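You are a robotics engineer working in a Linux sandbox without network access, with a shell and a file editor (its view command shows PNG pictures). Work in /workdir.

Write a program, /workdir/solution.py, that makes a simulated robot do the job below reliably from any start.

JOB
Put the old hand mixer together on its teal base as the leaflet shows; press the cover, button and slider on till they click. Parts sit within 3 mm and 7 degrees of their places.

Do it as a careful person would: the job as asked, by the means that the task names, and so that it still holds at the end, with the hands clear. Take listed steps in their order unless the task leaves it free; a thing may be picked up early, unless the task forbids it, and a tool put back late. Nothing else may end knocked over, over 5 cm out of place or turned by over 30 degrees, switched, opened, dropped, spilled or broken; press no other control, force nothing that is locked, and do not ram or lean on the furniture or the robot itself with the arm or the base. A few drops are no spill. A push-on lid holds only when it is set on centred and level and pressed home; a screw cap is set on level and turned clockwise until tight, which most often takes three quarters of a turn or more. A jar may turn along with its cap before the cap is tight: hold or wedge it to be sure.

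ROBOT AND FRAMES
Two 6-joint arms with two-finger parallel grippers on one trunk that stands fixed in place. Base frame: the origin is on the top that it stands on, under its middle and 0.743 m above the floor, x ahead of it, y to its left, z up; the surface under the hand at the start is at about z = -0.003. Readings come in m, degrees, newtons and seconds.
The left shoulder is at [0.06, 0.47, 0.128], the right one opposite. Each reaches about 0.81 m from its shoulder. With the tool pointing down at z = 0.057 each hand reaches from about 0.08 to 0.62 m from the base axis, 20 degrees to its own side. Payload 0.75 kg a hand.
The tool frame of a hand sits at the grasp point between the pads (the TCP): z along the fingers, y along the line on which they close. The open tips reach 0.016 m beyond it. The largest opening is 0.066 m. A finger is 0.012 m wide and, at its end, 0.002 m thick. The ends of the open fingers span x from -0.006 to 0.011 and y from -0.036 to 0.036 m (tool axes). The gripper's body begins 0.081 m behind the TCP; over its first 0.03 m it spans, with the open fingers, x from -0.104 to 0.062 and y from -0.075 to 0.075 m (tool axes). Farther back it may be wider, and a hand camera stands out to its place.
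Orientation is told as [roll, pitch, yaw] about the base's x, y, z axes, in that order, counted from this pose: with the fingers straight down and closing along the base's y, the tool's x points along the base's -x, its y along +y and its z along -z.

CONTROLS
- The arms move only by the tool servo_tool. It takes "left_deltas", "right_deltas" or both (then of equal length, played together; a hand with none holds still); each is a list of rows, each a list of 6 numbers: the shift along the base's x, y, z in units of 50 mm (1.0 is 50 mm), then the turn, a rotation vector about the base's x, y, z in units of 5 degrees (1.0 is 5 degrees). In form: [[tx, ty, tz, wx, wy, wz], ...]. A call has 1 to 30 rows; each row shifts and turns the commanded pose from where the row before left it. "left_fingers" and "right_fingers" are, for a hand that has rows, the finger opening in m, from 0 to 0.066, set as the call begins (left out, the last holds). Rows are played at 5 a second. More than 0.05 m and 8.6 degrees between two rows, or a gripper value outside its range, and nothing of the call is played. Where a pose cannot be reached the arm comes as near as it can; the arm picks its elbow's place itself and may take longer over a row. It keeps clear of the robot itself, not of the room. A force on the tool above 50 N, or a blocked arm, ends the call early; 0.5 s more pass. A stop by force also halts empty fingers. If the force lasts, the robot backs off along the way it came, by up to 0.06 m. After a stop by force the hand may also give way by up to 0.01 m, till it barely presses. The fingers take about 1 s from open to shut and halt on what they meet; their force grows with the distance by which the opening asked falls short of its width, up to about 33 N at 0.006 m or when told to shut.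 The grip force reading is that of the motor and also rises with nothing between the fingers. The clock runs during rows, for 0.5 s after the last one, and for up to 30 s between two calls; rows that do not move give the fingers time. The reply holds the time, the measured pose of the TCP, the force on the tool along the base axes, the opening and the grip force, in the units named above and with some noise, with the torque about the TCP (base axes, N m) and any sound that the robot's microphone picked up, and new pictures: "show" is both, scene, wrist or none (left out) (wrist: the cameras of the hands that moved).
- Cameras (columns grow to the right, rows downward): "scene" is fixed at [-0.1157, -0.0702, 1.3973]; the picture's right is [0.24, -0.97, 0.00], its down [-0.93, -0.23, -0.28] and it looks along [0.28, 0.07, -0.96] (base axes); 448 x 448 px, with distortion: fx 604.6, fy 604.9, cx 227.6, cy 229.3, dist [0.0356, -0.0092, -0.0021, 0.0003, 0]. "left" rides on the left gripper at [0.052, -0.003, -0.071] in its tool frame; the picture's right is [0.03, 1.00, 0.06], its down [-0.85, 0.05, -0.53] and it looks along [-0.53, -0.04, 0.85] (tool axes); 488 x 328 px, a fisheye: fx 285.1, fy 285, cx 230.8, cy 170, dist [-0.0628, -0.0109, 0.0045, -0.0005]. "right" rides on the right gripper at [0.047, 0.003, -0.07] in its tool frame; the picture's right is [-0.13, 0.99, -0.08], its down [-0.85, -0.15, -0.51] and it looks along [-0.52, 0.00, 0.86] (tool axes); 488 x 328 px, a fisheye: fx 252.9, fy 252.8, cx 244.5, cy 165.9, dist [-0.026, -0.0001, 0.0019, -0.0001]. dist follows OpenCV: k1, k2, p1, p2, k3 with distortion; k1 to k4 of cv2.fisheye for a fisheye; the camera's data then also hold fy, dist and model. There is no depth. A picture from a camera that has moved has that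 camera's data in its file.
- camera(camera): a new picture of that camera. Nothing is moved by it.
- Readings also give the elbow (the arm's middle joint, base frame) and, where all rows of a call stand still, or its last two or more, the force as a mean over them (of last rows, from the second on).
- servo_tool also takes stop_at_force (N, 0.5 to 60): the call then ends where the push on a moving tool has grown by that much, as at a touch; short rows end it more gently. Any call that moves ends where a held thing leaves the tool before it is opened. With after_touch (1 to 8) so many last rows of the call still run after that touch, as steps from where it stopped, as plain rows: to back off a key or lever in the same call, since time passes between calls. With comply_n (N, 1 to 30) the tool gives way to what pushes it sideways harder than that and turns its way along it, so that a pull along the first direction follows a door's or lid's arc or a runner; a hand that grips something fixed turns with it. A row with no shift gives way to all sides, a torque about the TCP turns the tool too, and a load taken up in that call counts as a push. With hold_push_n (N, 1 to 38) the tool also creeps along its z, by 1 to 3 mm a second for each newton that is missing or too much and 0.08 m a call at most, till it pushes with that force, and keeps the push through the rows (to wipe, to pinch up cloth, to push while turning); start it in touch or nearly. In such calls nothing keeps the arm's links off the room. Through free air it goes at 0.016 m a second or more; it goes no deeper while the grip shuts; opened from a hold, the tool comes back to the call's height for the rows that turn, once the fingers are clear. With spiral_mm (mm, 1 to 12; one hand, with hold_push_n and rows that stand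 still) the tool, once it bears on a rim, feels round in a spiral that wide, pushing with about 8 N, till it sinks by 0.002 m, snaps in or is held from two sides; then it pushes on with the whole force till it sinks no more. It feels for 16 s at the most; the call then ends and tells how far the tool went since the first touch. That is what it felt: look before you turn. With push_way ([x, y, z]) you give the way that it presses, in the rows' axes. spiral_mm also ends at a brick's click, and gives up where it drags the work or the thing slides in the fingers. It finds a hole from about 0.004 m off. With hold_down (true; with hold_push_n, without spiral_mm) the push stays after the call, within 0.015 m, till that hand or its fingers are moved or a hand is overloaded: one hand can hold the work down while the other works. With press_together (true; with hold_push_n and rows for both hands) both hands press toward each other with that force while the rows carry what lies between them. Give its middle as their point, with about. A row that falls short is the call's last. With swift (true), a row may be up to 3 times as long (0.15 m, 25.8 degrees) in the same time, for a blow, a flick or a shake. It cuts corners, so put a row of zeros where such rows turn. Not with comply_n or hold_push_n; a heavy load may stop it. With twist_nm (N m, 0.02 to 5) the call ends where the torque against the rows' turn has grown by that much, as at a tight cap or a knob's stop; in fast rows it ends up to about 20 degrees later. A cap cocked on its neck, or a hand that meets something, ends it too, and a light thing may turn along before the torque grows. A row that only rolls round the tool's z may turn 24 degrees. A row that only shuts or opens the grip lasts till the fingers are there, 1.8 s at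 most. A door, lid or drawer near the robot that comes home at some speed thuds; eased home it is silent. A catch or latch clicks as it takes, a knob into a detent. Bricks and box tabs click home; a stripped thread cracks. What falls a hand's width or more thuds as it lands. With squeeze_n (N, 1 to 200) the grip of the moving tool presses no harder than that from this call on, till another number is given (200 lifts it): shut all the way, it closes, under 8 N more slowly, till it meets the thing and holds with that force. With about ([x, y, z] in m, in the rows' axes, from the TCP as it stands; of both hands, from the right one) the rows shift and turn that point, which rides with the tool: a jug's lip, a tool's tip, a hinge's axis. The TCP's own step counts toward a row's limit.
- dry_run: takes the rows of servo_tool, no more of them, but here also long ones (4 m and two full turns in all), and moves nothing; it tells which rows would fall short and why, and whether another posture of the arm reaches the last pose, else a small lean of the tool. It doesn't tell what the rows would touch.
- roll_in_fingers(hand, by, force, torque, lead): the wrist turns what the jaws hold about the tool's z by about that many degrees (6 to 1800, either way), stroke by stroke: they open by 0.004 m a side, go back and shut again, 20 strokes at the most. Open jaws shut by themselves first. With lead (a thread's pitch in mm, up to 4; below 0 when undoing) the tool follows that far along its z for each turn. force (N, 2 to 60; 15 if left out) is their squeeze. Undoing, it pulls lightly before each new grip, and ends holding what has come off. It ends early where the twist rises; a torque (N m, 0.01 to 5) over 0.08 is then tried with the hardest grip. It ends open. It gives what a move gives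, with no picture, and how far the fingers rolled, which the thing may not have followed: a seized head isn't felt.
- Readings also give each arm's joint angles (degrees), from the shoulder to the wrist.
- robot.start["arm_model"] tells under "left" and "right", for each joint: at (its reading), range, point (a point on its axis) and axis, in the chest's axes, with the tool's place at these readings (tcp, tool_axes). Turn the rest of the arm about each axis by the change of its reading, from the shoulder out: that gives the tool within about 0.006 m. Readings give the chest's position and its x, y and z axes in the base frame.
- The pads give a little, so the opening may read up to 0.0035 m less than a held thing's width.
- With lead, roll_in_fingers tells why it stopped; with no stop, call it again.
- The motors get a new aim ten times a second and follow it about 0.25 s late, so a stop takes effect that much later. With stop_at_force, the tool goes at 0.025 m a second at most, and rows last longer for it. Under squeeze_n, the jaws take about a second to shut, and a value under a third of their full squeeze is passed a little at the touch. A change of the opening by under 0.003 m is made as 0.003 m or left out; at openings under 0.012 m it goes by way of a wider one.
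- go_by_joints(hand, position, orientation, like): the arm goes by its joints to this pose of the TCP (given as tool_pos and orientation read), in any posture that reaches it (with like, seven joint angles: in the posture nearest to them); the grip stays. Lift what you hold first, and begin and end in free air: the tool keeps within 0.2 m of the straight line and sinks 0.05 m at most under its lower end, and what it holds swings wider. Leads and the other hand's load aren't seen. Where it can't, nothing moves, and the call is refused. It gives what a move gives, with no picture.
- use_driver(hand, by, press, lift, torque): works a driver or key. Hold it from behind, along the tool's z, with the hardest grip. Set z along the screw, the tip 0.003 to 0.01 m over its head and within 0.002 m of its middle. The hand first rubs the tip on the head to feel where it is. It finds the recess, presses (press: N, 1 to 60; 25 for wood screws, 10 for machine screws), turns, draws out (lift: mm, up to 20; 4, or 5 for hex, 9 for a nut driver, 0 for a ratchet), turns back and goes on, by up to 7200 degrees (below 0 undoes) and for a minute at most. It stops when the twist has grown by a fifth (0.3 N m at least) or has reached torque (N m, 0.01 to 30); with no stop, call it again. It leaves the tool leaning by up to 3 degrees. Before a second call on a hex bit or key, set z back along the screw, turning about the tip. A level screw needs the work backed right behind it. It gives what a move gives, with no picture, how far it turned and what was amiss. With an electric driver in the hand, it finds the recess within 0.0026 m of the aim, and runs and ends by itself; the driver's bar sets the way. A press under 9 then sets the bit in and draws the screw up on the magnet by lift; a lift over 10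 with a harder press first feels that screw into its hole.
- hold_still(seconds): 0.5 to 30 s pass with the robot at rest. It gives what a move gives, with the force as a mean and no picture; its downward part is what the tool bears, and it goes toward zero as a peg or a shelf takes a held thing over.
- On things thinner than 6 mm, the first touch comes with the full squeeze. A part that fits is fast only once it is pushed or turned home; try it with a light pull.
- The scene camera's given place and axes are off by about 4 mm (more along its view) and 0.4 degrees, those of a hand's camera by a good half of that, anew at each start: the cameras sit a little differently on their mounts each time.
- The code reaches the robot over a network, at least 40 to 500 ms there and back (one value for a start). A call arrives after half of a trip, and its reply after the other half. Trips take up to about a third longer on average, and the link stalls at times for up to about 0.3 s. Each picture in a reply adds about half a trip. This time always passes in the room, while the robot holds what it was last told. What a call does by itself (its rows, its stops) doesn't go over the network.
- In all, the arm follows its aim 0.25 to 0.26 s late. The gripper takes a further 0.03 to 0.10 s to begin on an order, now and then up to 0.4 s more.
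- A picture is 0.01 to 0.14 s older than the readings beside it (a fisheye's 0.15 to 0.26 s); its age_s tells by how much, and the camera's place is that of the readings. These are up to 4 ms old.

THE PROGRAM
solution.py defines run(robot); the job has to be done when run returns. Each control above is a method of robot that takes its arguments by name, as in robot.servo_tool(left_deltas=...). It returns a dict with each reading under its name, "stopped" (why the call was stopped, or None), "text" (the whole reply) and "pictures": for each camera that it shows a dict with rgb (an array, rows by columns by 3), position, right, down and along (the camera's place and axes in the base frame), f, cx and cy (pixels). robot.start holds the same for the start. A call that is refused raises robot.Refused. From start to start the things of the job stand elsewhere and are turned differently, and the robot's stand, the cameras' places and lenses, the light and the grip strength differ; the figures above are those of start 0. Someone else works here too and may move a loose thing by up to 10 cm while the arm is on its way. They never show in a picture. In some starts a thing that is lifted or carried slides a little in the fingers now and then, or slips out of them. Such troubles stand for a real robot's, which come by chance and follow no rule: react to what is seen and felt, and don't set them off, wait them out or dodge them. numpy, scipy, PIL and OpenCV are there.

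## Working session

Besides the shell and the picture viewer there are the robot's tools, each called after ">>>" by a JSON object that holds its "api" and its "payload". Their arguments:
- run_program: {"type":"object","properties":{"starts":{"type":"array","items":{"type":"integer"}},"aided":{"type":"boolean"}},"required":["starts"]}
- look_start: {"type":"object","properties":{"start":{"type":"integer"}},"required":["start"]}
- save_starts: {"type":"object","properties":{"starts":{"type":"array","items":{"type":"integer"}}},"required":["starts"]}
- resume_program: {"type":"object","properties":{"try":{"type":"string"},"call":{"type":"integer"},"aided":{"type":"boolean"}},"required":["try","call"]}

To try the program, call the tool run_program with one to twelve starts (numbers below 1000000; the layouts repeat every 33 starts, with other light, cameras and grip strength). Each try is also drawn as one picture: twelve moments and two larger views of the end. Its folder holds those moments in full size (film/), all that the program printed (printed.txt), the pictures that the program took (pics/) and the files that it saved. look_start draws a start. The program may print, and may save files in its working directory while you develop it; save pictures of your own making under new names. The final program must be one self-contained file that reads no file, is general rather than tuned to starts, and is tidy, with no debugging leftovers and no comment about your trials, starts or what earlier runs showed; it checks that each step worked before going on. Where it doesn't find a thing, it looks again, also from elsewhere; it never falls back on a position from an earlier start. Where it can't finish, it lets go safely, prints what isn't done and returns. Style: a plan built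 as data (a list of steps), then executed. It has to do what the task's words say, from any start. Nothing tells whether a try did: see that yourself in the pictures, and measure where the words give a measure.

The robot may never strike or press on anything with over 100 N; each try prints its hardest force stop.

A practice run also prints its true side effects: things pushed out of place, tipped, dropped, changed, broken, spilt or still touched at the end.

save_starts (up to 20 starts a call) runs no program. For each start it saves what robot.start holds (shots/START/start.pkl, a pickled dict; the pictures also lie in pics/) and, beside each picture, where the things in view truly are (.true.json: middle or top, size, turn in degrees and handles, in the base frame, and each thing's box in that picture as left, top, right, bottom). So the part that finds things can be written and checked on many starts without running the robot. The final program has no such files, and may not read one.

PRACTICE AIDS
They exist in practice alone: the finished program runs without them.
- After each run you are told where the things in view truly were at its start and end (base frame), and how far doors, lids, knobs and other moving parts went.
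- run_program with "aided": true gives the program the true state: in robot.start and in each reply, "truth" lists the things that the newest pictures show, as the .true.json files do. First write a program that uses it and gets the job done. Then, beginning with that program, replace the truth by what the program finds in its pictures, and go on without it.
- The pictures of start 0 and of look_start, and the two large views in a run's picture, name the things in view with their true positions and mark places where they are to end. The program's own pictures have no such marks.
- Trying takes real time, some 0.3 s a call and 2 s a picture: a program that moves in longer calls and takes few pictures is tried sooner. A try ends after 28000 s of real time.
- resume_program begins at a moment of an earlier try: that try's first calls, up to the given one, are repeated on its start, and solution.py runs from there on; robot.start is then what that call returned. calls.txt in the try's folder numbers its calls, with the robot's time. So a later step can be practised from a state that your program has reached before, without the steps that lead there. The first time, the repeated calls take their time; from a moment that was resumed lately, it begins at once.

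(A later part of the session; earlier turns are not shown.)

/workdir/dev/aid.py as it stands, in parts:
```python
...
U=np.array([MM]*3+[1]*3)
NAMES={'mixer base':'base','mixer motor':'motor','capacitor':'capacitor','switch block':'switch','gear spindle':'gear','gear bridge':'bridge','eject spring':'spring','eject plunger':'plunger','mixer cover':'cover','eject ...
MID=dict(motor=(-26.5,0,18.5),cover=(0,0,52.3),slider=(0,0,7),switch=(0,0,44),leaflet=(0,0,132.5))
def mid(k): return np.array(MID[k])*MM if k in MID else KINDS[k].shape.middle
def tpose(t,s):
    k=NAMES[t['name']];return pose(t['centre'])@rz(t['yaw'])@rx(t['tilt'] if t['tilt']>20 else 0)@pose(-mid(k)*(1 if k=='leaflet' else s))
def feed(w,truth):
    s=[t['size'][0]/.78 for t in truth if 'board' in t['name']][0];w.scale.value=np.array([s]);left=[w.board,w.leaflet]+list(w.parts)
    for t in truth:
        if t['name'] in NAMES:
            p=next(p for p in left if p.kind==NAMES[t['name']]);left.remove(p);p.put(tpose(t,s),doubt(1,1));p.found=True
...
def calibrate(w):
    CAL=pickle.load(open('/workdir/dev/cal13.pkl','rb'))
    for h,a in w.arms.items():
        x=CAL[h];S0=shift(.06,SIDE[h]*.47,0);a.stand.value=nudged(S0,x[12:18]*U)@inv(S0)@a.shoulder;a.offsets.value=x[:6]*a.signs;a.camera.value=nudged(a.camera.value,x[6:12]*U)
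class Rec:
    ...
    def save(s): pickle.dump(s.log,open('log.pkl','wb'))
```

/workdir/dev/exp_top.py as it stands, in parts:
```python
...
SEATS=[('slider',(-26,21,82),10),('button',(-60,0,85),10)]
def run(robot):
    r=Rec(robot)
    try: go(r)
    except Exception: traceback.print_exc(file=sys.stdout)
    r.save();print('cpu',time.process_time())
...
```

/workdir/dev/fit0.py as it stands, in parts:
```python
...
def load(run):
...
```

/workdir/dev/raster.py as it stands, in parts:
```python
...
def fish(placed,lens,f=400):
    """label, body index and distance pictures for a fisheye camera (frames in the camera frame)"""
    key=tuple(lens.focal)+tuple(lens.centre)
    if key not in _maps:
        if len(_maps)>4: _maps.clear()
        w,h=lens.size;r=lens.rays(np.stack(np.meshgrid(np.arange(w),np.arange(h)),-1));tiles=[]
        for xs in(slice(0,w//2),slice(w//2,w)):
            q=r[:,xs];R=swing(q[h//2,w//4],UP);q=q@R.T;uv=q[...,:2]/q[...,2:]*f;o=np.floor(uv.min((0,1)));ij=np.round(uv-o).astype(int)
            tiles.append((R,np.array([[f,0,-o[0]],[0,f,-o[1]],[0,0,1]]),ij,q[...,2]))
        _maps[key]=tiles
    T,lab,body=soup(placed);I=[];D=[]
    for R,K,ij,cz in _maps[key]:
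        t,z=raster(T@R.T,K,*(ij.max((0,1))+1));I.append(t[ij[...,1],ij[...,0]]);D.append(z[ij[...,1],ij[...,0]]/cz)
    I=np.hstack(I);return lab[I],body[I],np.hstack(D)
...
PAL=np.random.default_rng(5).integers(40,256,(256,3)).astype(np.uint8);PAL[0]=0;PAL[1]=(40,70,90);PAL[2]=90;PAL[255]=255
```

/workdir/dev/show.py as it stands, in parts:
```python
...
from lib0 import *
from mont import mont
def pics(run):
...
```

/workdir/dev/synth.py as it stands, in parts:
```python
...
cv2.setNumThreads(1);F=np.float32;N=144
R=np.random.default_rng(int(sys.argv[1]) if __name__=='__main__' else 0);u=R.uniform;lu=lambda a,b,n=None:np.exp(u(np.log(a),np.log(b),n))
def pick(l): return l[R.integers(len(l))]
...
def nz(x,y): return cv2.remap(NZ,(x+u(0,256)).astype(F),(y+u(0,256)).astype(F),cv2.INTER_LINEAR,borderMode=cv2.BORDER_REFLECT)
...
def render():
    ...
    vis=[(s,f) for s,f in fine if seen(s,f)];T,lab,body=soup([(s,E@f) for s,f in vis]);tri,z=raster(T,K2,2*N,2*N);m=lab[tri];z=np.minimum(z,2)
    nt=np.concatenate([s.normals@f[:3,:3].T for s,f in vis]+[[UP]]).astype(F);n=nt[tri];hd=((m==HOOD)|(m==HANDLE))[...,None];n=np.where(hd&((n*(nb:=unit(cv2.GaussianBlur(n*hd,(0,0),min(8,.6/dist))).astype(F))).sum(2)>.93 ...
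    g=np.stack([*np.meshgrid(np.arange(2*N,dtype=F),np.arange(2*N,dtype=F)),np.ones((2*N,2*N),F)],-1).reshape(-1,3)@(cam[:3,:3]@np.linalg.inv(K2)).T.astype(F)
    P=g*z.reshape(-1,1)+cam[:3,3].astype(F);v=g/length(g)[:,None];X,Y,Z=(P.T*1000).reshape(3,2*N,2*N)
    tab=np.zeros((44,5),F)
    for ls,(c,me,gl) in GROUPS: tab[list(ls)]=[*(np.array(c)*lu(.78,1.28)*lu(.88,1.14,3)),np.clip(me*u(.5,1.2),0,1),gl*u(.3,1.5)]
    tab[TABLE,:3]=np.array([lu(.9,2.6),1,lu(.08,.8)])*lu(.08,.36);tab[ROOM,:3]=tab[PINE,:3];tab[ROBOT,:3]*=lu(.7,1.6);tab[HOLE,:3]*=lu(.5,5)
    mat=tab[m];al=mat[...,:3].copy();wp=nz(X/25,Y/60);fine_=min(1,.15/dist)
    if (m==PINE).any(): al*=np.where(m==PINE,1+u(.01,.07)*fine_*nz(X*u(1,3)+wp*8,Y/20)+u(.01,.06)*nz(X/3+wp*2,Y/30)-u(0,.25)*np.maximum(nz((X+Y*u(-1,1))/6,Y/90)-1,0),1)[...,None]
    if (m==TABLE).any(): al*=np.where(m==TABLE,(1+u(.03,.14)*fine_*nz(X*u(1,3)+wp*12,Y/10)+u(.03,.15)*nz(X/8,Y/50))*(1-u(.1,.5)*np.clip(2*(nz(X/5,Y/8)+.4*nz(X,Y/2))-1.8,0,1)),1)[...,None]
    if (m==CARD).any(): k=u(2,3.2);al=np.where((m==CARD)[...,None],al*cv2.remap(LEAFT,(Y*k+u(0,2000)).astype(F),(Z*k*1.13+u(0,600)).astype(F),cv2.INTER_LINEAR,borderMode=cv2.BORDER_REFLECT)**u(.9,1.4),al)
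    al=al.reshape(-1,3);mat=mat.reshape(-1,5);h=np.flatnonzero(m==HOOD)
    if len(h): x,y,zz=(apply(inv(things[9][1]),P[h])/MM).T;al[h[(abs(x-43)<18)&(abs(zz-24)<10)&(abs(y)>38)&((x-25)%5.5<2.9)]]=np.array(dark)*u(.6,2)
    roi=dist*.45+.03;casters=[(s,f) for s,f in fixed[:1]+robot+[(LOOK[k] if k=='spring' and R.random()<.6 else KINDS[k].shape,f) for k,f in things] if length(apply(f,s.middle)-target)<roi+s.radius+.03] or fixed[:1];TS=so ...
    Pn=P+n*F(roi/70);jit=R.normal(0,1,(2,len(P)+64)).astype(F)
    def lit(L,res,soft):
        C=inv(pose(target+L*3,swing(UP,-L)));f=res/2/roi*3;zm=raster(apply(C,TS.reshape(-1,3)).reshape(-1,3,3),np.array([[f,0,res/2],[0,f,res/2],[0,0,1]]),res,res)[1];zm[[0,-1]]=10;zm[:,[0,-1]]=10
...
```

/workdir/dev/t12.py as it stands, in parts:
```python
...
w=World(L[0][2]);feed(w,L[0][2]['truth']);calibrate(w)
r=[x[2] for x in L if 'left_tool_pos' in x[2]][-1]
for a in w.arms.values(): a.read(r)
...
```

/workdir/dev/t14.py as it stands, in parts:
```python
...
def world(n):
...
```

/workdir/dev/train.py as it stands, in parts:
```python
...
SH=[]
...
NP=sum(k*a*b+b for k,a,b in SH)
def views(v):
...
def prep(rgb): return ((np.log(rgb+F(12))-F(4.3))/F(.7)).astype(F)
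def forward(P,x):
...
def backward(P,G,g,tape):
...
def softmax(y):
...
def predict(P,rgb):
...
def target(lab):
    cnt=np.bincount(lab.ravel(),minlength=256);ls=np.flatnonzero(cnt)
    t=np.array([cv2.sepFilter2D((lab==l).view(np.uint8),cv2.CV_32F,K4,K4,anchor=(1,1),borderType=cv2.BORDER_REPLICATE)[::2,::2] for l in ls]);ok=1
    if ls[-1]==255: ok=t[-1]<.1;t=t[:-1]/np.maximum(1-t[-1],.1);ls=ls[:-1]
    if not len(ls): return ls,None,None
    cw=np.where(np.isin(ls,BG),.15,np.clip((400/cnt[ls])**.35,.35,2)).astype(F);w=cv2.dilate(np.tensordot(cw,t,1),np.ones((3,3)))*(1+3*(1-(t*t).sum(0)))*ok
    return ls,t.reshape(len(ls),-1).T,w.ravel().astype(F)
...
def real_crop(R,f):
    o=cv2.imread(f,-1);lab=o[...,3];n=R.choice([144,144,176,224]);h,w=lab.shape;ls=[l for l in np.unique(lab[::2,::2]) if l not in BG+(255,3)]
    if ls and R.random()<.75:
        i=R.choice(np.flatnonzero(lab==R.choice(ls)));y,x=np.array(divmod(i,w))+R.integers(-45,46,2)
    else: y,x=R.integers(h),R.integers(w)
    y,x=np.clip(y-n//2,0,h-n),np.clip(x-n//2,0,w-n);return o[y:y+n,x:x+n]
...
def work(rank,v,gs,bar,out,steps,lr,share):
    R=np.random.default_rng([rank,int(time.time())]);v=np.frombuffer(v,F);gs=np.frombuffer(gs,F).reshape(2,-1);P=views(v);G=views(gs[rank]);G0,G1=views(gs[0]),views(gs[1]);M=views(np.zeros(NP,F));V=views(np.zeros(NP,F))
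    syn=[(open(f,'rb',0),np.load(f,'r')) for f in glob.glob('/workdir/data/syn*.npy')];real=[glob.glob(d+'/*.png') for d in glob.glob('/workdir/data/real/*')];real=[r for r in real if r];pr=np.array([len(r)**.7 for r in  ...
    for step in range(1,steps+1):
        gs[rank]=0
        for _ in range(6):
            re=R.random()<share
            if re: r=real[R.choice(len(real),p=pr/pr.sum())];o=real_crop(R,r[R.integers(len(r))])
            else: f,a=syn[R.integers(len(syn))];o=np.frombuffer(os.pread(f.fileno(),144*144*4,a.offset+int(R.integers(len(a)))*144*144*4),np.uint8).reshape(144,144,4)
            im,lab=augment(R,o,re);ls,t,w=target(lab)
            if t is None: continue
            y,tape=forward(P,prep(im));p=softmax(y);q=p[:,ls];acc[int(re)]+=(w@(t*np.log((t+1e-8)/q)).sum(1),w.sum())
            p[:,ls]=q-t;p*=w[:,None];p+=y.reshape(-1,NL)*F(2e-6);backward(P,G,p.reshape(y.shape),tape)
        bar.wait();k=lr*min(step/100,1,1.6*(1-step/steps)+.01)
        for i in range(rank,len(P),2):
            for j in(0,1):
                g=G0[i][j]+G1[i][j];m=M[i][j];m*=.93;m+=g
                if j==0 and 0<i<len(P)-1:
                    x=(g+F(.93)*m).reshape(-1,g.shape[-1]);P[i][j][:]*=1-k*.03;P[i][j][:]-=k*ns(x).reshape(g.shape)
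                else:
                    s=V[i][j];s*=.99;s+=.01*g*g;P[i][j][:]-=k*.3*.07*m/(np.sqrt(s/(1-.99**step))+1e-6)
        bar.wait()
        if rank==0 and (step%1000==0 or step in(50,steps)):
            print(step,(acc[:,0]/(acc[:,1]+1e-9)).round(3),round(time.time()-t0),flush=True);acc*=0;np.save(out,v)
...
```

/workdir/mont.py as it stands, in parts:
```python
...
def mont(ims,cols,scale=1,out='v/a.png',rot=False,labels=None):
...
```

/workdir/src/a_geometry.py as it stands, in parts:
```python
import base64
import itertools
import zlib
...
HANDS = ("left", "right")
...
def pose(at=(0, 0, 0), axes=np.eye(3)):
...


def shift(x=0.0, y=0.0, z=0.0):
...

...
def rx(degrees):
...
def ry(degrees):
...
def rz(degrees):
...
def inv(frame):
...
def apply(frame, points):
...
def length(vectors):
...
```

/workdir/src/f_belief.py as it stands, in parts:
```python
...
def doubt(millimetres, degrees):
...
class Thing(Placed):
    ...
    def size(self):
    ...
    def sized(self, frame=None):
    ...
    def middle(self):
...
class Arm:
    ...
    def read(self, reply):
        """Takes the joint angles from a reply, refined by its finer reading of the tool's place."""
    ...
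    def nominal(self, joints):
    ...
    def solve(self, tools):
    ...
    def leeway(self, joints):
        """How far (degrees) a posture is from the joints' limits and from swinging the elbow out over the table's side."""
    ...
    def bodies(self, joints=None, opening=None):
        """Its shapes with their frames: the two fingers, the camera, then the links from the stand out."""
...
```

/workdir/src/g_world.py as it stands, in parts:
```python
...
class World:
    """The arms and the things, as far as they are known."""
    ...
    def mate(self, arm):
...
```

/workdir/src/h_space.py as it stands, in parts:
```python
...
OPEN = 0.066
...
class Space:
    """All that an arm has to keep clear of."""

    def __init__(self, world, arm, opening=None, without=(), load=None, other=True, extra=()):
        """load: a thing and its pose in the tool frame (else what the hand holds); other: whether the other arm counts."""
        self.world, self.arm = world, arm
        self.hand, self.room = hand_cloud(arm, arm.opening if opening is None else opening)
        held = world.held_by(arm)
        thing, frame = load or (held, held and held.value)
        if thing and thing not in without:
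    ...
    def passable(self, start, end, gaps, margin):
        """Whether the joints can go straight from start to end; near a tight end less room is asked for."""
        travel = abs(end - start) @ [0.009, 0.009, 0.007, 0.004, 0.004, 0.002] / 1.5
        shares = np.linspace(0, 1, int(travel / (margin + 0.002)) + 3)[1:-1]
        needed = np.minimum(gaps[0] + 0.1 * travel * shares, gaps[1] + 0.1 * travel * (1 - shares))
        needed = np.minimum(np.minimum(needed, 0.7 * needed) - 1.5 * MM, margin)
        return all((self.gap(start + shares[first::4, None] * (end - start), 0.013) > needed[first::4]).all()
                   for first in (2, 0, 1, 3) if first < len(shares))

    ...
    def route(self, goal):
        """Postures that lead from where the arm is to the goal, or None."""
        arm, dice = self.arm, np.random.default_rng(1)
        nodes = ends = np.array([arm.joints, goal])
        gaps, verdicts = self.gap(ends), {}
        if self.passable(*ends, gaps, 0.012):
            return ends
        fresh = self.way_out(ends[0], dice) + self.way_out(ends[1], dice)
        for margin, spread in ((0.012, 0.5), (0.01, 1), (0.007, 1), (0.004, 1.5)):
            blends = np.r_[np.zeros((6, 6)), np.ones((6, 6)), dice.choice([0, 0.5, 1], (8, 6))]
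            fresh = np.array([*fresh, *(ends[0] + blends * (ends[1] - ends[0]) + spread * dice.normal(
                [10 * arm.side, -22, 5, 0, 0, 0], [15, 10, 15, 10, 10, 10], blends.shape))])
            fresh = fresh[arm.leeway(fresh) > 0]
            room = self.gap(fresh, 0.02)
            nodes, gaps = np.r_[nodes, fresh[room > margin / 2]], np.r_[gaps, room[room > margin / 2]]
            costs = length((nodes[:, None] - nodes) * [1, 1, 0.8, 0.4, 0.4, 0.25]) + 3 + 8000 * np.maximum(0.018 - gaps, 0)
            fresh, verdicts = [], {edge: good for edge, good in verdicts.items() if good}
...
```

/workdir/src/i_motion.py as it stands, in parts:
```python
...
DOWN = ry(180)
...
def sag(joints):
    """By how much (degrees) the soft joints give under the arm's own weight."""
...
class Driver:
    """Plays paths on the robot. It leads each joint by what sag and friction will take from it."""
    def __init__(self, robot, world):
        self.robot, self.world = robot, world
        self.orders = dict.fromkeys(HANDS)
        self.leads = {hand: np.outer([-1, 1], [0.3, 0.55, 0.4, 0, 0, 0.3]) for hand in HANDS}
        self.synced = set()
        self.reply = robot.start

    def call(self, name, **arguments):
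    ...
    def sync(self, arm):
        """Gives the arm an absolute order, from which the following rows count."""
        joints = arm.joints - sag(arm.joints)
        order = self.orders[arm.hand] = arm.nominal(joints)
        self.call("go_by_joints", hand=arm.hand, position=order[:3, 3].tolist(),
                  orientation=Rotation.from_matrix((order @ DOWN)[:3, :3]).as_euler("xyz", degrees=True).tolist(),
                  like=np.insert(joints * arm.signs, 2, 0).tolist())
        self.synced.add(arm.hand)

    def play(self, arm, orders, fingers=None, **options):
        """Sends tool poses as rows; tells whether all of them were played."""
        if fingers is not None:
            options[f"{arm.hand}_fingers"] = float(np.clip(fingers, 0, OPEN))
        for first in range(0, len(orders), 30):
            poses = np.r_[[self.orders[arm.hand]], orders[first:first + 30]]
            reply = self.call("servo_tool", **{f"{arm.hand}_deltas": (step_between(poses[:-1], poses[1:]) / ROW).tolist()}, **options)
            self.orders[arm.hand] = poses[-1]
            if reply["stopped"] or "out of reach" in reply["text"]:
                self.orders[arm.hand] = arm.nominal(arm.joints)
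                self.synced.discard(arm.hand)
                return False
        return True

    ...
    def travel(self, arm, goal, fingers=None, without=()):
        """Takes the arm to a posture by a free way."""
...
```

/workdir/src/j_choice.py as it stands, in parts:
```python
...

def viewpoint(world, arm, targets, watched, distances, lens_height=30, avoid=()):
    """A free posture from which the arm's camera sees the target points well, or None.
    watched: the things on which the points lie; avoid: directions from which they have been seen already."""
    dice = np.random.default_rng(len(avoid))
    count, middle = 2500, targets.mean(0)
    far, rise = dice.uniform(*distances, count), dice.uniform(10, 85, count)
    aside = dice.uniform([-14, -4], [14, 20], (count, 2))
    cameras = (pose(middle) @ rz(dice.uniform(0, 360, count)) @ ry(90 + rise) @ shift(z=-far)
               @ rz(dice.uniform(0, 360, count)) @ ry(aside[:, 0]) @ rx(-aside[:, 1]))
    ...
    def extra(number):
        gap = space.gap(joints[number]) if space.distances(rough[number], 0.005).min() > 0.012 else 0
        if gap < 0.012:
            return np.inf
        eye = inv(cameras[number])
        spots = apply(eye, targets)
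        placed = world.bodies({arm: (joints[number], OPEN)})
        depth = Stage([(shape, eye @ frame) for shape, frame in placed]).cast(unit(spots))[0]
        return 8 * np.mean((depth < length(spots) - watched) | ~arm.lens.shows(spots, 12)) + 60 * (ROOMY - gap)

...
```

```bash
cd /workdir && cat > /tmp/gc.py <<'E'
import sys;sys.path.insert(0,'/workdir/dev')
from train import *
R=np.random.default_rng(0);v=np.zeros(NP,F)
for W,b in views(v): k,i,o=W.shape;W[:]=R.normal(0,(.4 if k==9 and i==o else 1.1)/np.sqrt(k*i),W.shape);b[:]=.05
x=R.normal(size=(32,48,3)).astype(F);y,tape=forward(views(v),x);c=R.normal(size=y.shape).astype(F);g=np.zeros(NP,F);backward(views(v),views(g),c,tape)
for i in range(len(SH)):
    d=np.zeros(NP,F)
    for j in(0,1): views(d)[i][j][:]=views(g)[i][j]
    d/=np.linalg.norm(d)*300;f=lambda v:(forward(views(v),x)[0]*c).sum(dtype=float);print(round((f(v+d)-f(v-d))/2/(g@d),3),end=' ')
E
python3 /tmp/gc.py; timeout 560 python3 dev/train.py data/w0.npy 3000 0.02
```

```text
1.0 0.992 0.992 0.983 0.982 0.969 0.972 0.995 0.995 0.99 0.986 0.994 0.993 1.001 0.99 0.995 1.0 1.0 224128
50 [2.986 0.   ] 5
1000 [1.518 0.   ] 98
2000 [1.262 0.   ] 195
3000 [1.024 0.   ] 292
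```

```bash
cd /workdir && cat > dev/viewnet.py <<'E'
from raster import *
import train,glob
from show import pics,mont
P=train.views(np.load(sys.argv[1]));ims=[];act=None
for a in sys.argv[2:]:
    r,i=a.split(':');rgb=cv2.imread(f'/workdir/shots/{i}/pics/000_{r}.png')[...,::-1] if r in HANDS else pics(r)[int(i)][2]['rgb']
    t0=time.time();p=train.predict(P,rgb);t=time.time()-t0;lab=cv2.resize(p,None,fx=2,fy=2).argmax(2);ims.append(np.r_[rgb[:,60:-60,::-1],PAL[lab][:,60:-60]])
    A=[(x[3]>0).mean((0,1)) for x in train.forward(P,train.prep(rgb[:320,:480]))[1] if x[0]=='c'];act=A if act is None else [x+y for x,y in zip(act,A)]
print(t,'dead',[int((x<.003).sum()) for x in act],'on',[round(float(x.mean())/len(ims),2) for x in act]);mont(ims,4,.95)
E
python3 dev/viewnet.py data/w0.npy 014:2 014:20 014:39 left:8; timeout 280 python3 dev/train.py data/wa.npy 2500 0.008; sed -i 's/k\*.3\*.07\*m/k*.08*.07*m/' dev/train.py;  timeout 280 python3 dev/train.py data/wb.npy 2500 0.02
```

```text
0.034534454345703125 dead [0, 1, 1, 0, 0, 1, 0, 2, 1, 7, 0, 0, 0, 0] on [0.31, 0.34, 0.1, 0.12, 0.24, 0.16, 0.29, 0.13, 0.21, 0.08, 0.22, 0.35, 0.56, 0.38]
224128
50 [3.277 0.   ] 5
1000 [1.441 0.   ] 98
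2000 [1.034 0.   ] 192
2500 [0.861 0.   ] 240
224128
50 [3.069 0.   ] 5
1000 [1.519 0.   ] 96
2000 [1.182 0.   ] 188
2500 [0.969 0.   ] 235
```

View /workdir/v/a.png

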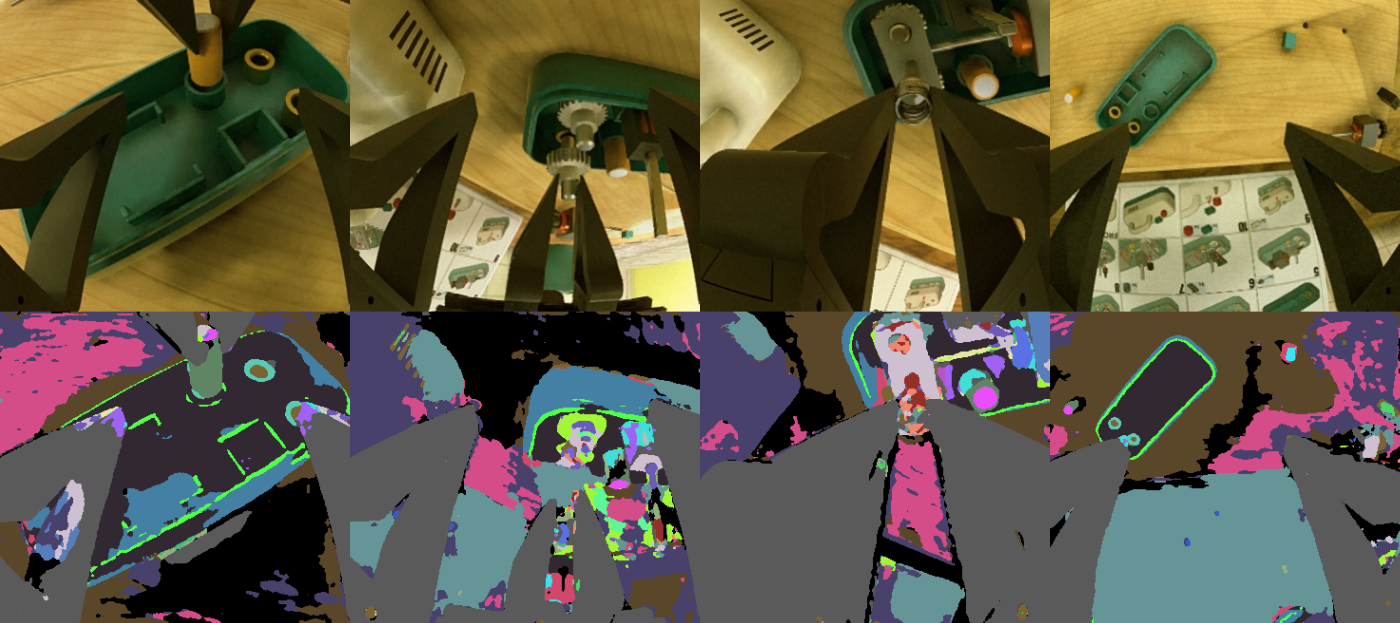

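```bash
cd /workdir
python3 - <<'E'
p='dev/train.py';s=open(p).read()
s=s.replace("cw=np.where(np.isin(ls,BG),.15","cw=np.where(np.isin(ls,BG+(254,)),.15").replace("BG+(255,3)","BG+(254,255,3)")
s=s.replace("p=softmax(y);q=p[:,ls];","""p=softmax(y)
            if ls[-1]==254:
                full=np.zeros_like(p);full[:,ls[:-1]]=t[:,:-1];q=p[:,BG];full[:,BG]+=t[:,-1:]*q/q.sum(1,keepdims=True);ls=np.union1d(ls[:-1],BG);t=full[:,ls]
            q=p[:,ls];""").replace("k*.08*.07*m","k*.2*.07*m")
open(p,'w').write(s)
p='dev/synth.py';s=open(p).read()
s=s.replace("1+u(.01,.07)*fine_*nz(X*u(1,3)+wp*8,Y/20)","1-u(0,.3)*fine_*(.5+.5*np.sin(X*u(.5,1.6)+wp*u(2,9)))**4+u(.01,.07)*fine_*nz(X*u(1,3)+wp*8,Y/20)")
open(p,'w').write(s)
p='src/j_choice.py';s=open(p).read()
s=s.replace("lens_height=30, avoid=()):","lens_height=30, avoid=(), margin=0.012):").replace("min() > 0.012 else 0\n        if gap < 0.012:","min() > 0.012 else 0\n        if gap < margin:")
open(p,'w').write(s)
p='src/i_motion.py';s=open(p).read()
old=s[s.index("        order = self.orders[arm.hand] = arm.nominal(joints)"):s.index("    def play(")]
s=s.replace(old,'''        order = arm.nominal(joints)
        with contextlib.suppress(self.robot.Refused):
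            self.call("go_by_joints", hand=arm.hand, position=order[:3, 3].tolist(),
                      orientation=Rotation.from_matrix((order @ DOWN)[:3, :3]).as_euler("xyz", degrees=True).tolist(),
                      like=np.insert(joints * arm.signs, 2, 0).tolist())
            self.orders[arm.hand] = order
            self.synced.add(arm.hand)

''').replace("self.orders = dict.fromkeys(HANDS)","self.orders = {hand: arm.nominal(arm.joints - sag(arm.joints)) for hand, arm in world.arms.items()}")
open(p,'w').write(s)
p='src/a_geometry.py';s=open(p).read();open(p,'w').write(s.replace("import itertools","import contextlib\nimport itertools"))
E
cat > dev/label.py <<'E'
"""dev: label maps for real pictures from a posed world"""
from raster import *
def dil(m,r): return cv2.dilate(m.astype(np.uint8),cv2.getStructuringElement(cv2.MORPH_ELLIPSE,(2*r+1,)*2))>0
def band(m,r): return dil(m,r)&dil(~m,r)
def label_picture(w,a,frames=None,unsure={}):
    """frames: thing -> pose in camera frame (sized) overriding the world; unsure: thing -> ignore band px (negative: ignore all)"""
    E=inv(a.camera.pose());o=w.mate(a);things=[t for t in(w.board,w.leaflet,*w.parts) if t.found];n=len(things)
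    T=[(t.shape,(frames or {}).get(t,E@t.sized())) for t in things];cam=lambda b:[(s,E@f) for s,f in b]
    l0,b0,d0=fish(T,a.lens);lab,b,d=fish(T+cam(a.bodies()[:2]+o.bodies()[:2]),a.lens);_,bl,dl=fish(cam(o.bodies()[2:]+a.bodies()[3:-2]+[(MAST,np.eye(4))]),a.lens)
    part=dil(b0>=2,2);vague=band(l0==CARD,10)|band(l0==PINE,2);vague&=~part&(b<n)
    own=(b==n)|(b==n+1);near=cv2.erode(np.where(own,d,9).astype(np.float32),np.ones((41,41)));soft=band(own,18)&(near<.045)|band(own,4)&(near<.06)
    far=cv2.erode(dl.astype(np.float32),np.ones((15,15)));soft|=dil(bl>=0,7)&(far<d)
    rays=a.lens.rays(np.stack(np.meshgrid(np.arange(0,488,4)+1.5,np.arange(0,328,4)+1.5),-1));rays=cv2.resize(rays,(488,328))
    back=apply(inv(E@o.pose()),(rays*d[...,None]).reshape(-1,3))[:,2].reshape(d.shape);soft|=band(b>n+1,3)&dil((b>n+1)&(back<-.025),3)
    yy,xx=np.mgrid[:328,:488];soft|=np.hypot(xx-a.lens.centre[0],yy-a.lens.centre[1])>250
    lab=lab.copy();lab[vague]=254;lab[soft]=254;lab[soft&part]=255
    for t,r in unsure.items():
        if t in things: m=b0==things.index(t);lab[(dil(m,-r) if r<0 else dil(m,r)&dil((l0!=np.roll(l0,1,0))|(l0!=np.roll(l0,1,1)),r))&(~own|band(own,2))]=255
    return lab
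def store(name,i,rgb,lab):
    os.makedirs(f'/workdir/data/real/{name}',exist_ok=True);cv2.imwrite(f'/workdir/data/real/{name}/{i:03d}.png',np.dstack([rgb,lab]),[cv2.IMWRITE_PNG_COMPRESSION,0])
def over(rgb,lab):
    im=rgb[...,::-1].copy();im[lab==255]=im[lab==255]//2+(120,0,0);im[lab==254]=im[lab==254]//4*3+(60,20,0);e=((lab!=np.roll(lab,1,0))&(np.roll(lab,1,0)<254)|(lab!=np.roll(lab,1,1))&(np.roll(lab,1,1)<254))&(lab<254);im[e]=im[e]//2+(127,0,127);return im
if __name__=='__main__':
    from mont import mont
    ims=[]
    for run in('006','010','013','014','017'):
        L=pickle.load(open(f'/workdir/runs/{run}_start13/log.pkl','rb'));i=0
        if run!='017': w=World(L[0][2]);feed(w,L[0][2]['truth']);calibrate(w)
        for tag,k,r,_ in L[1:]:
            if 'left_tool_pos' in r:
                for a in w.arms.values(): a.read(r)
            for t in r['truth']:
                ps=[p for p in w.parts if p.kind==NAMES.get(t['name'])]
                if ps:
                    oth=[x for x in r['truth'] if x['name']==t['name'] and x is not t]
                    p=min(ps,key=lambda p:length(p.middle()-t['centre'])**.3-sum(length(p.middle()-x['centre'])**.3 for x in oth));p.put(tpose(t,w.base.size()),doubt(1,1));p.tilt=t['tilt']
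            for h,p in r.get('pictures',{}).items():
                if h=='scene': continue
                lab=label_picture(w,w.arms[h],unsure={t:-25 for t in w.parts if getattr(t,'tilt',0)>2});store('s13',int(run)*100+i,p['rgb'],lab);i+=1
                if (run,i) in(('014',3),('014',21),('014',40),('017',17),('010',4),('014',28)): ims.append(over(p['rgb'],lab))
    mont(ims,3,.95)
E
python3 dev/label.py; ls data/real/s13 | wc -l
cat > solution.py <<'E'
import sys; sys.path.insert(0,'/workdir/dev')
from aid import *
from j_choice import *
import traceback,copy
def run(robot):
    r=Rec(robot)
    try: go(r)
    except Exception: print(traceback.format_exc()[-300:])
    r.save()
def go(r):
    w=World(r.start);feed(w,r.start['truth']);d=Driver(r,w);s=w.base.size();R=np.random.default_rng(int(r.start['pictures']['left']['rgb'].sum()));parts=list(w.parts)
    ghost=copy.copy(w.parts[1]);w.parts.append(ghost)
    def pic(a):
        T=r.camera(camera=a.hand)['truth']
        for t in T:
            ps=[p for p in parts if p.kind==NAMES.get(t['name'])]
            if ps: p=min(ps,key=lambda p:length(p.middle()-t['centre']) if p.found else .02);p.put(tpose(t,s),doubt(1,1));p.found=True
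            if t['name']=='mixer cover': ghost.value=pose(t['centre'])@rz(t['yaw'])@rx(-t['tilt'])@pose(-mid('cover')*s);ghost.found=True
    def park(a): d.travel(a,a.solve(shift(.28,.4*a.side,.22)@DOWN))
    pic(w.arms['right']);r.tag='survey'
    for a in w.arms.values(): park(a)
    for a in w.arms.values():
        for x,y,pitch,yaw in((.27,.33,-5,0),(.25,.33,-30,0),(.22,.12,-28,-20),(.27,.1,-5,0),(.33,.1,12,10),(.33,.33,12,0)):
            d.travel(a,a.solve(shift(x,y*a.side,.21)@rz(yaw*a.side)@ry(-pitch)@DOWN),OPEN);pic(a)
        park(a)
    for a in w.arms.values():
        for p in [w.base]+sorted([p for p in parts if p.found and (p.middle()[1]*a.side>0 or p is w.base)],key=lambda p:p.middle()[1]*a.side):
            seen=[];r.tag=p.kind
            for n in range(3):
                lo=R.uniform(.1,.2);q=viewpoint(w,a,apply(p.sized(),p.shape.points[R.integers(len(p.shape.points),size=8)]),p.shape.radius*2,(lo,lo+.1),R.uniform(25,75),seen+[R.normal(size=3) for _ in range(R.integers(4))],.028)
                if q is None: continue
                try: d.travel(a,q,OPEN)
                except Trouble as e: print(e);continue
                seen.append(a.camera.pose()[:3,3]-p.middle());pic(a)
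                if R.random()<.1: pic(w.mate(a))
        park(a)
E
python3 - <<'E'
import sys;sys.path.insert(0,'/workdir/dev')
from t14 import *
w=world(0)
for a in w.arms.values():
  print([round(float(a.leeway(a.solve(shift(x,y*a.side,.21)@rz(yaw*a.side)@ry(-pitch)@DOWN)))) for x,y,pitch,yaw in((.28,.4,0,0),(.27,.33,-5,0),(.25,.33,-30,0),(.22,.12,-28,-20),(.27,.1,-5,0),(.33,.1,12,10),(.33,.33,12,0))])
E
sed -i 's/((0.012, 0.5), (0.01, 1), (0.007, 1), (0.004, 1.5))/((self.margin, 0.5), (0.8 * self.margin, 1), (0.6 * self.margin, 1), (0.35 * self.margin, 1.5))/; s/if self.passable(\*ends, gaps, 0.012)/if self.passable(*ends, gaps, self.margin)/; s/(end - start), 0.013) > needed/(end - start), margin + MM) > needed/; s/^    """All that an arm has to keep clear of."""/&\n    margin = 0.012/' src/h_space.py; sed -i 's/^def run(robot):/Space.margin=.028\n&/' solution.py
(nice python3 dev/synth.py 3 15000 > /tmp/s3 2>&1 &) ; (nice python3 dev/synth.py 4 15000 >/tmp/s4 2>&1 &)
```

```text
147
[19, 20, 15, 11, 28, 35, 21]
[19, 20, 15, 11, 28, 35, 21]
```

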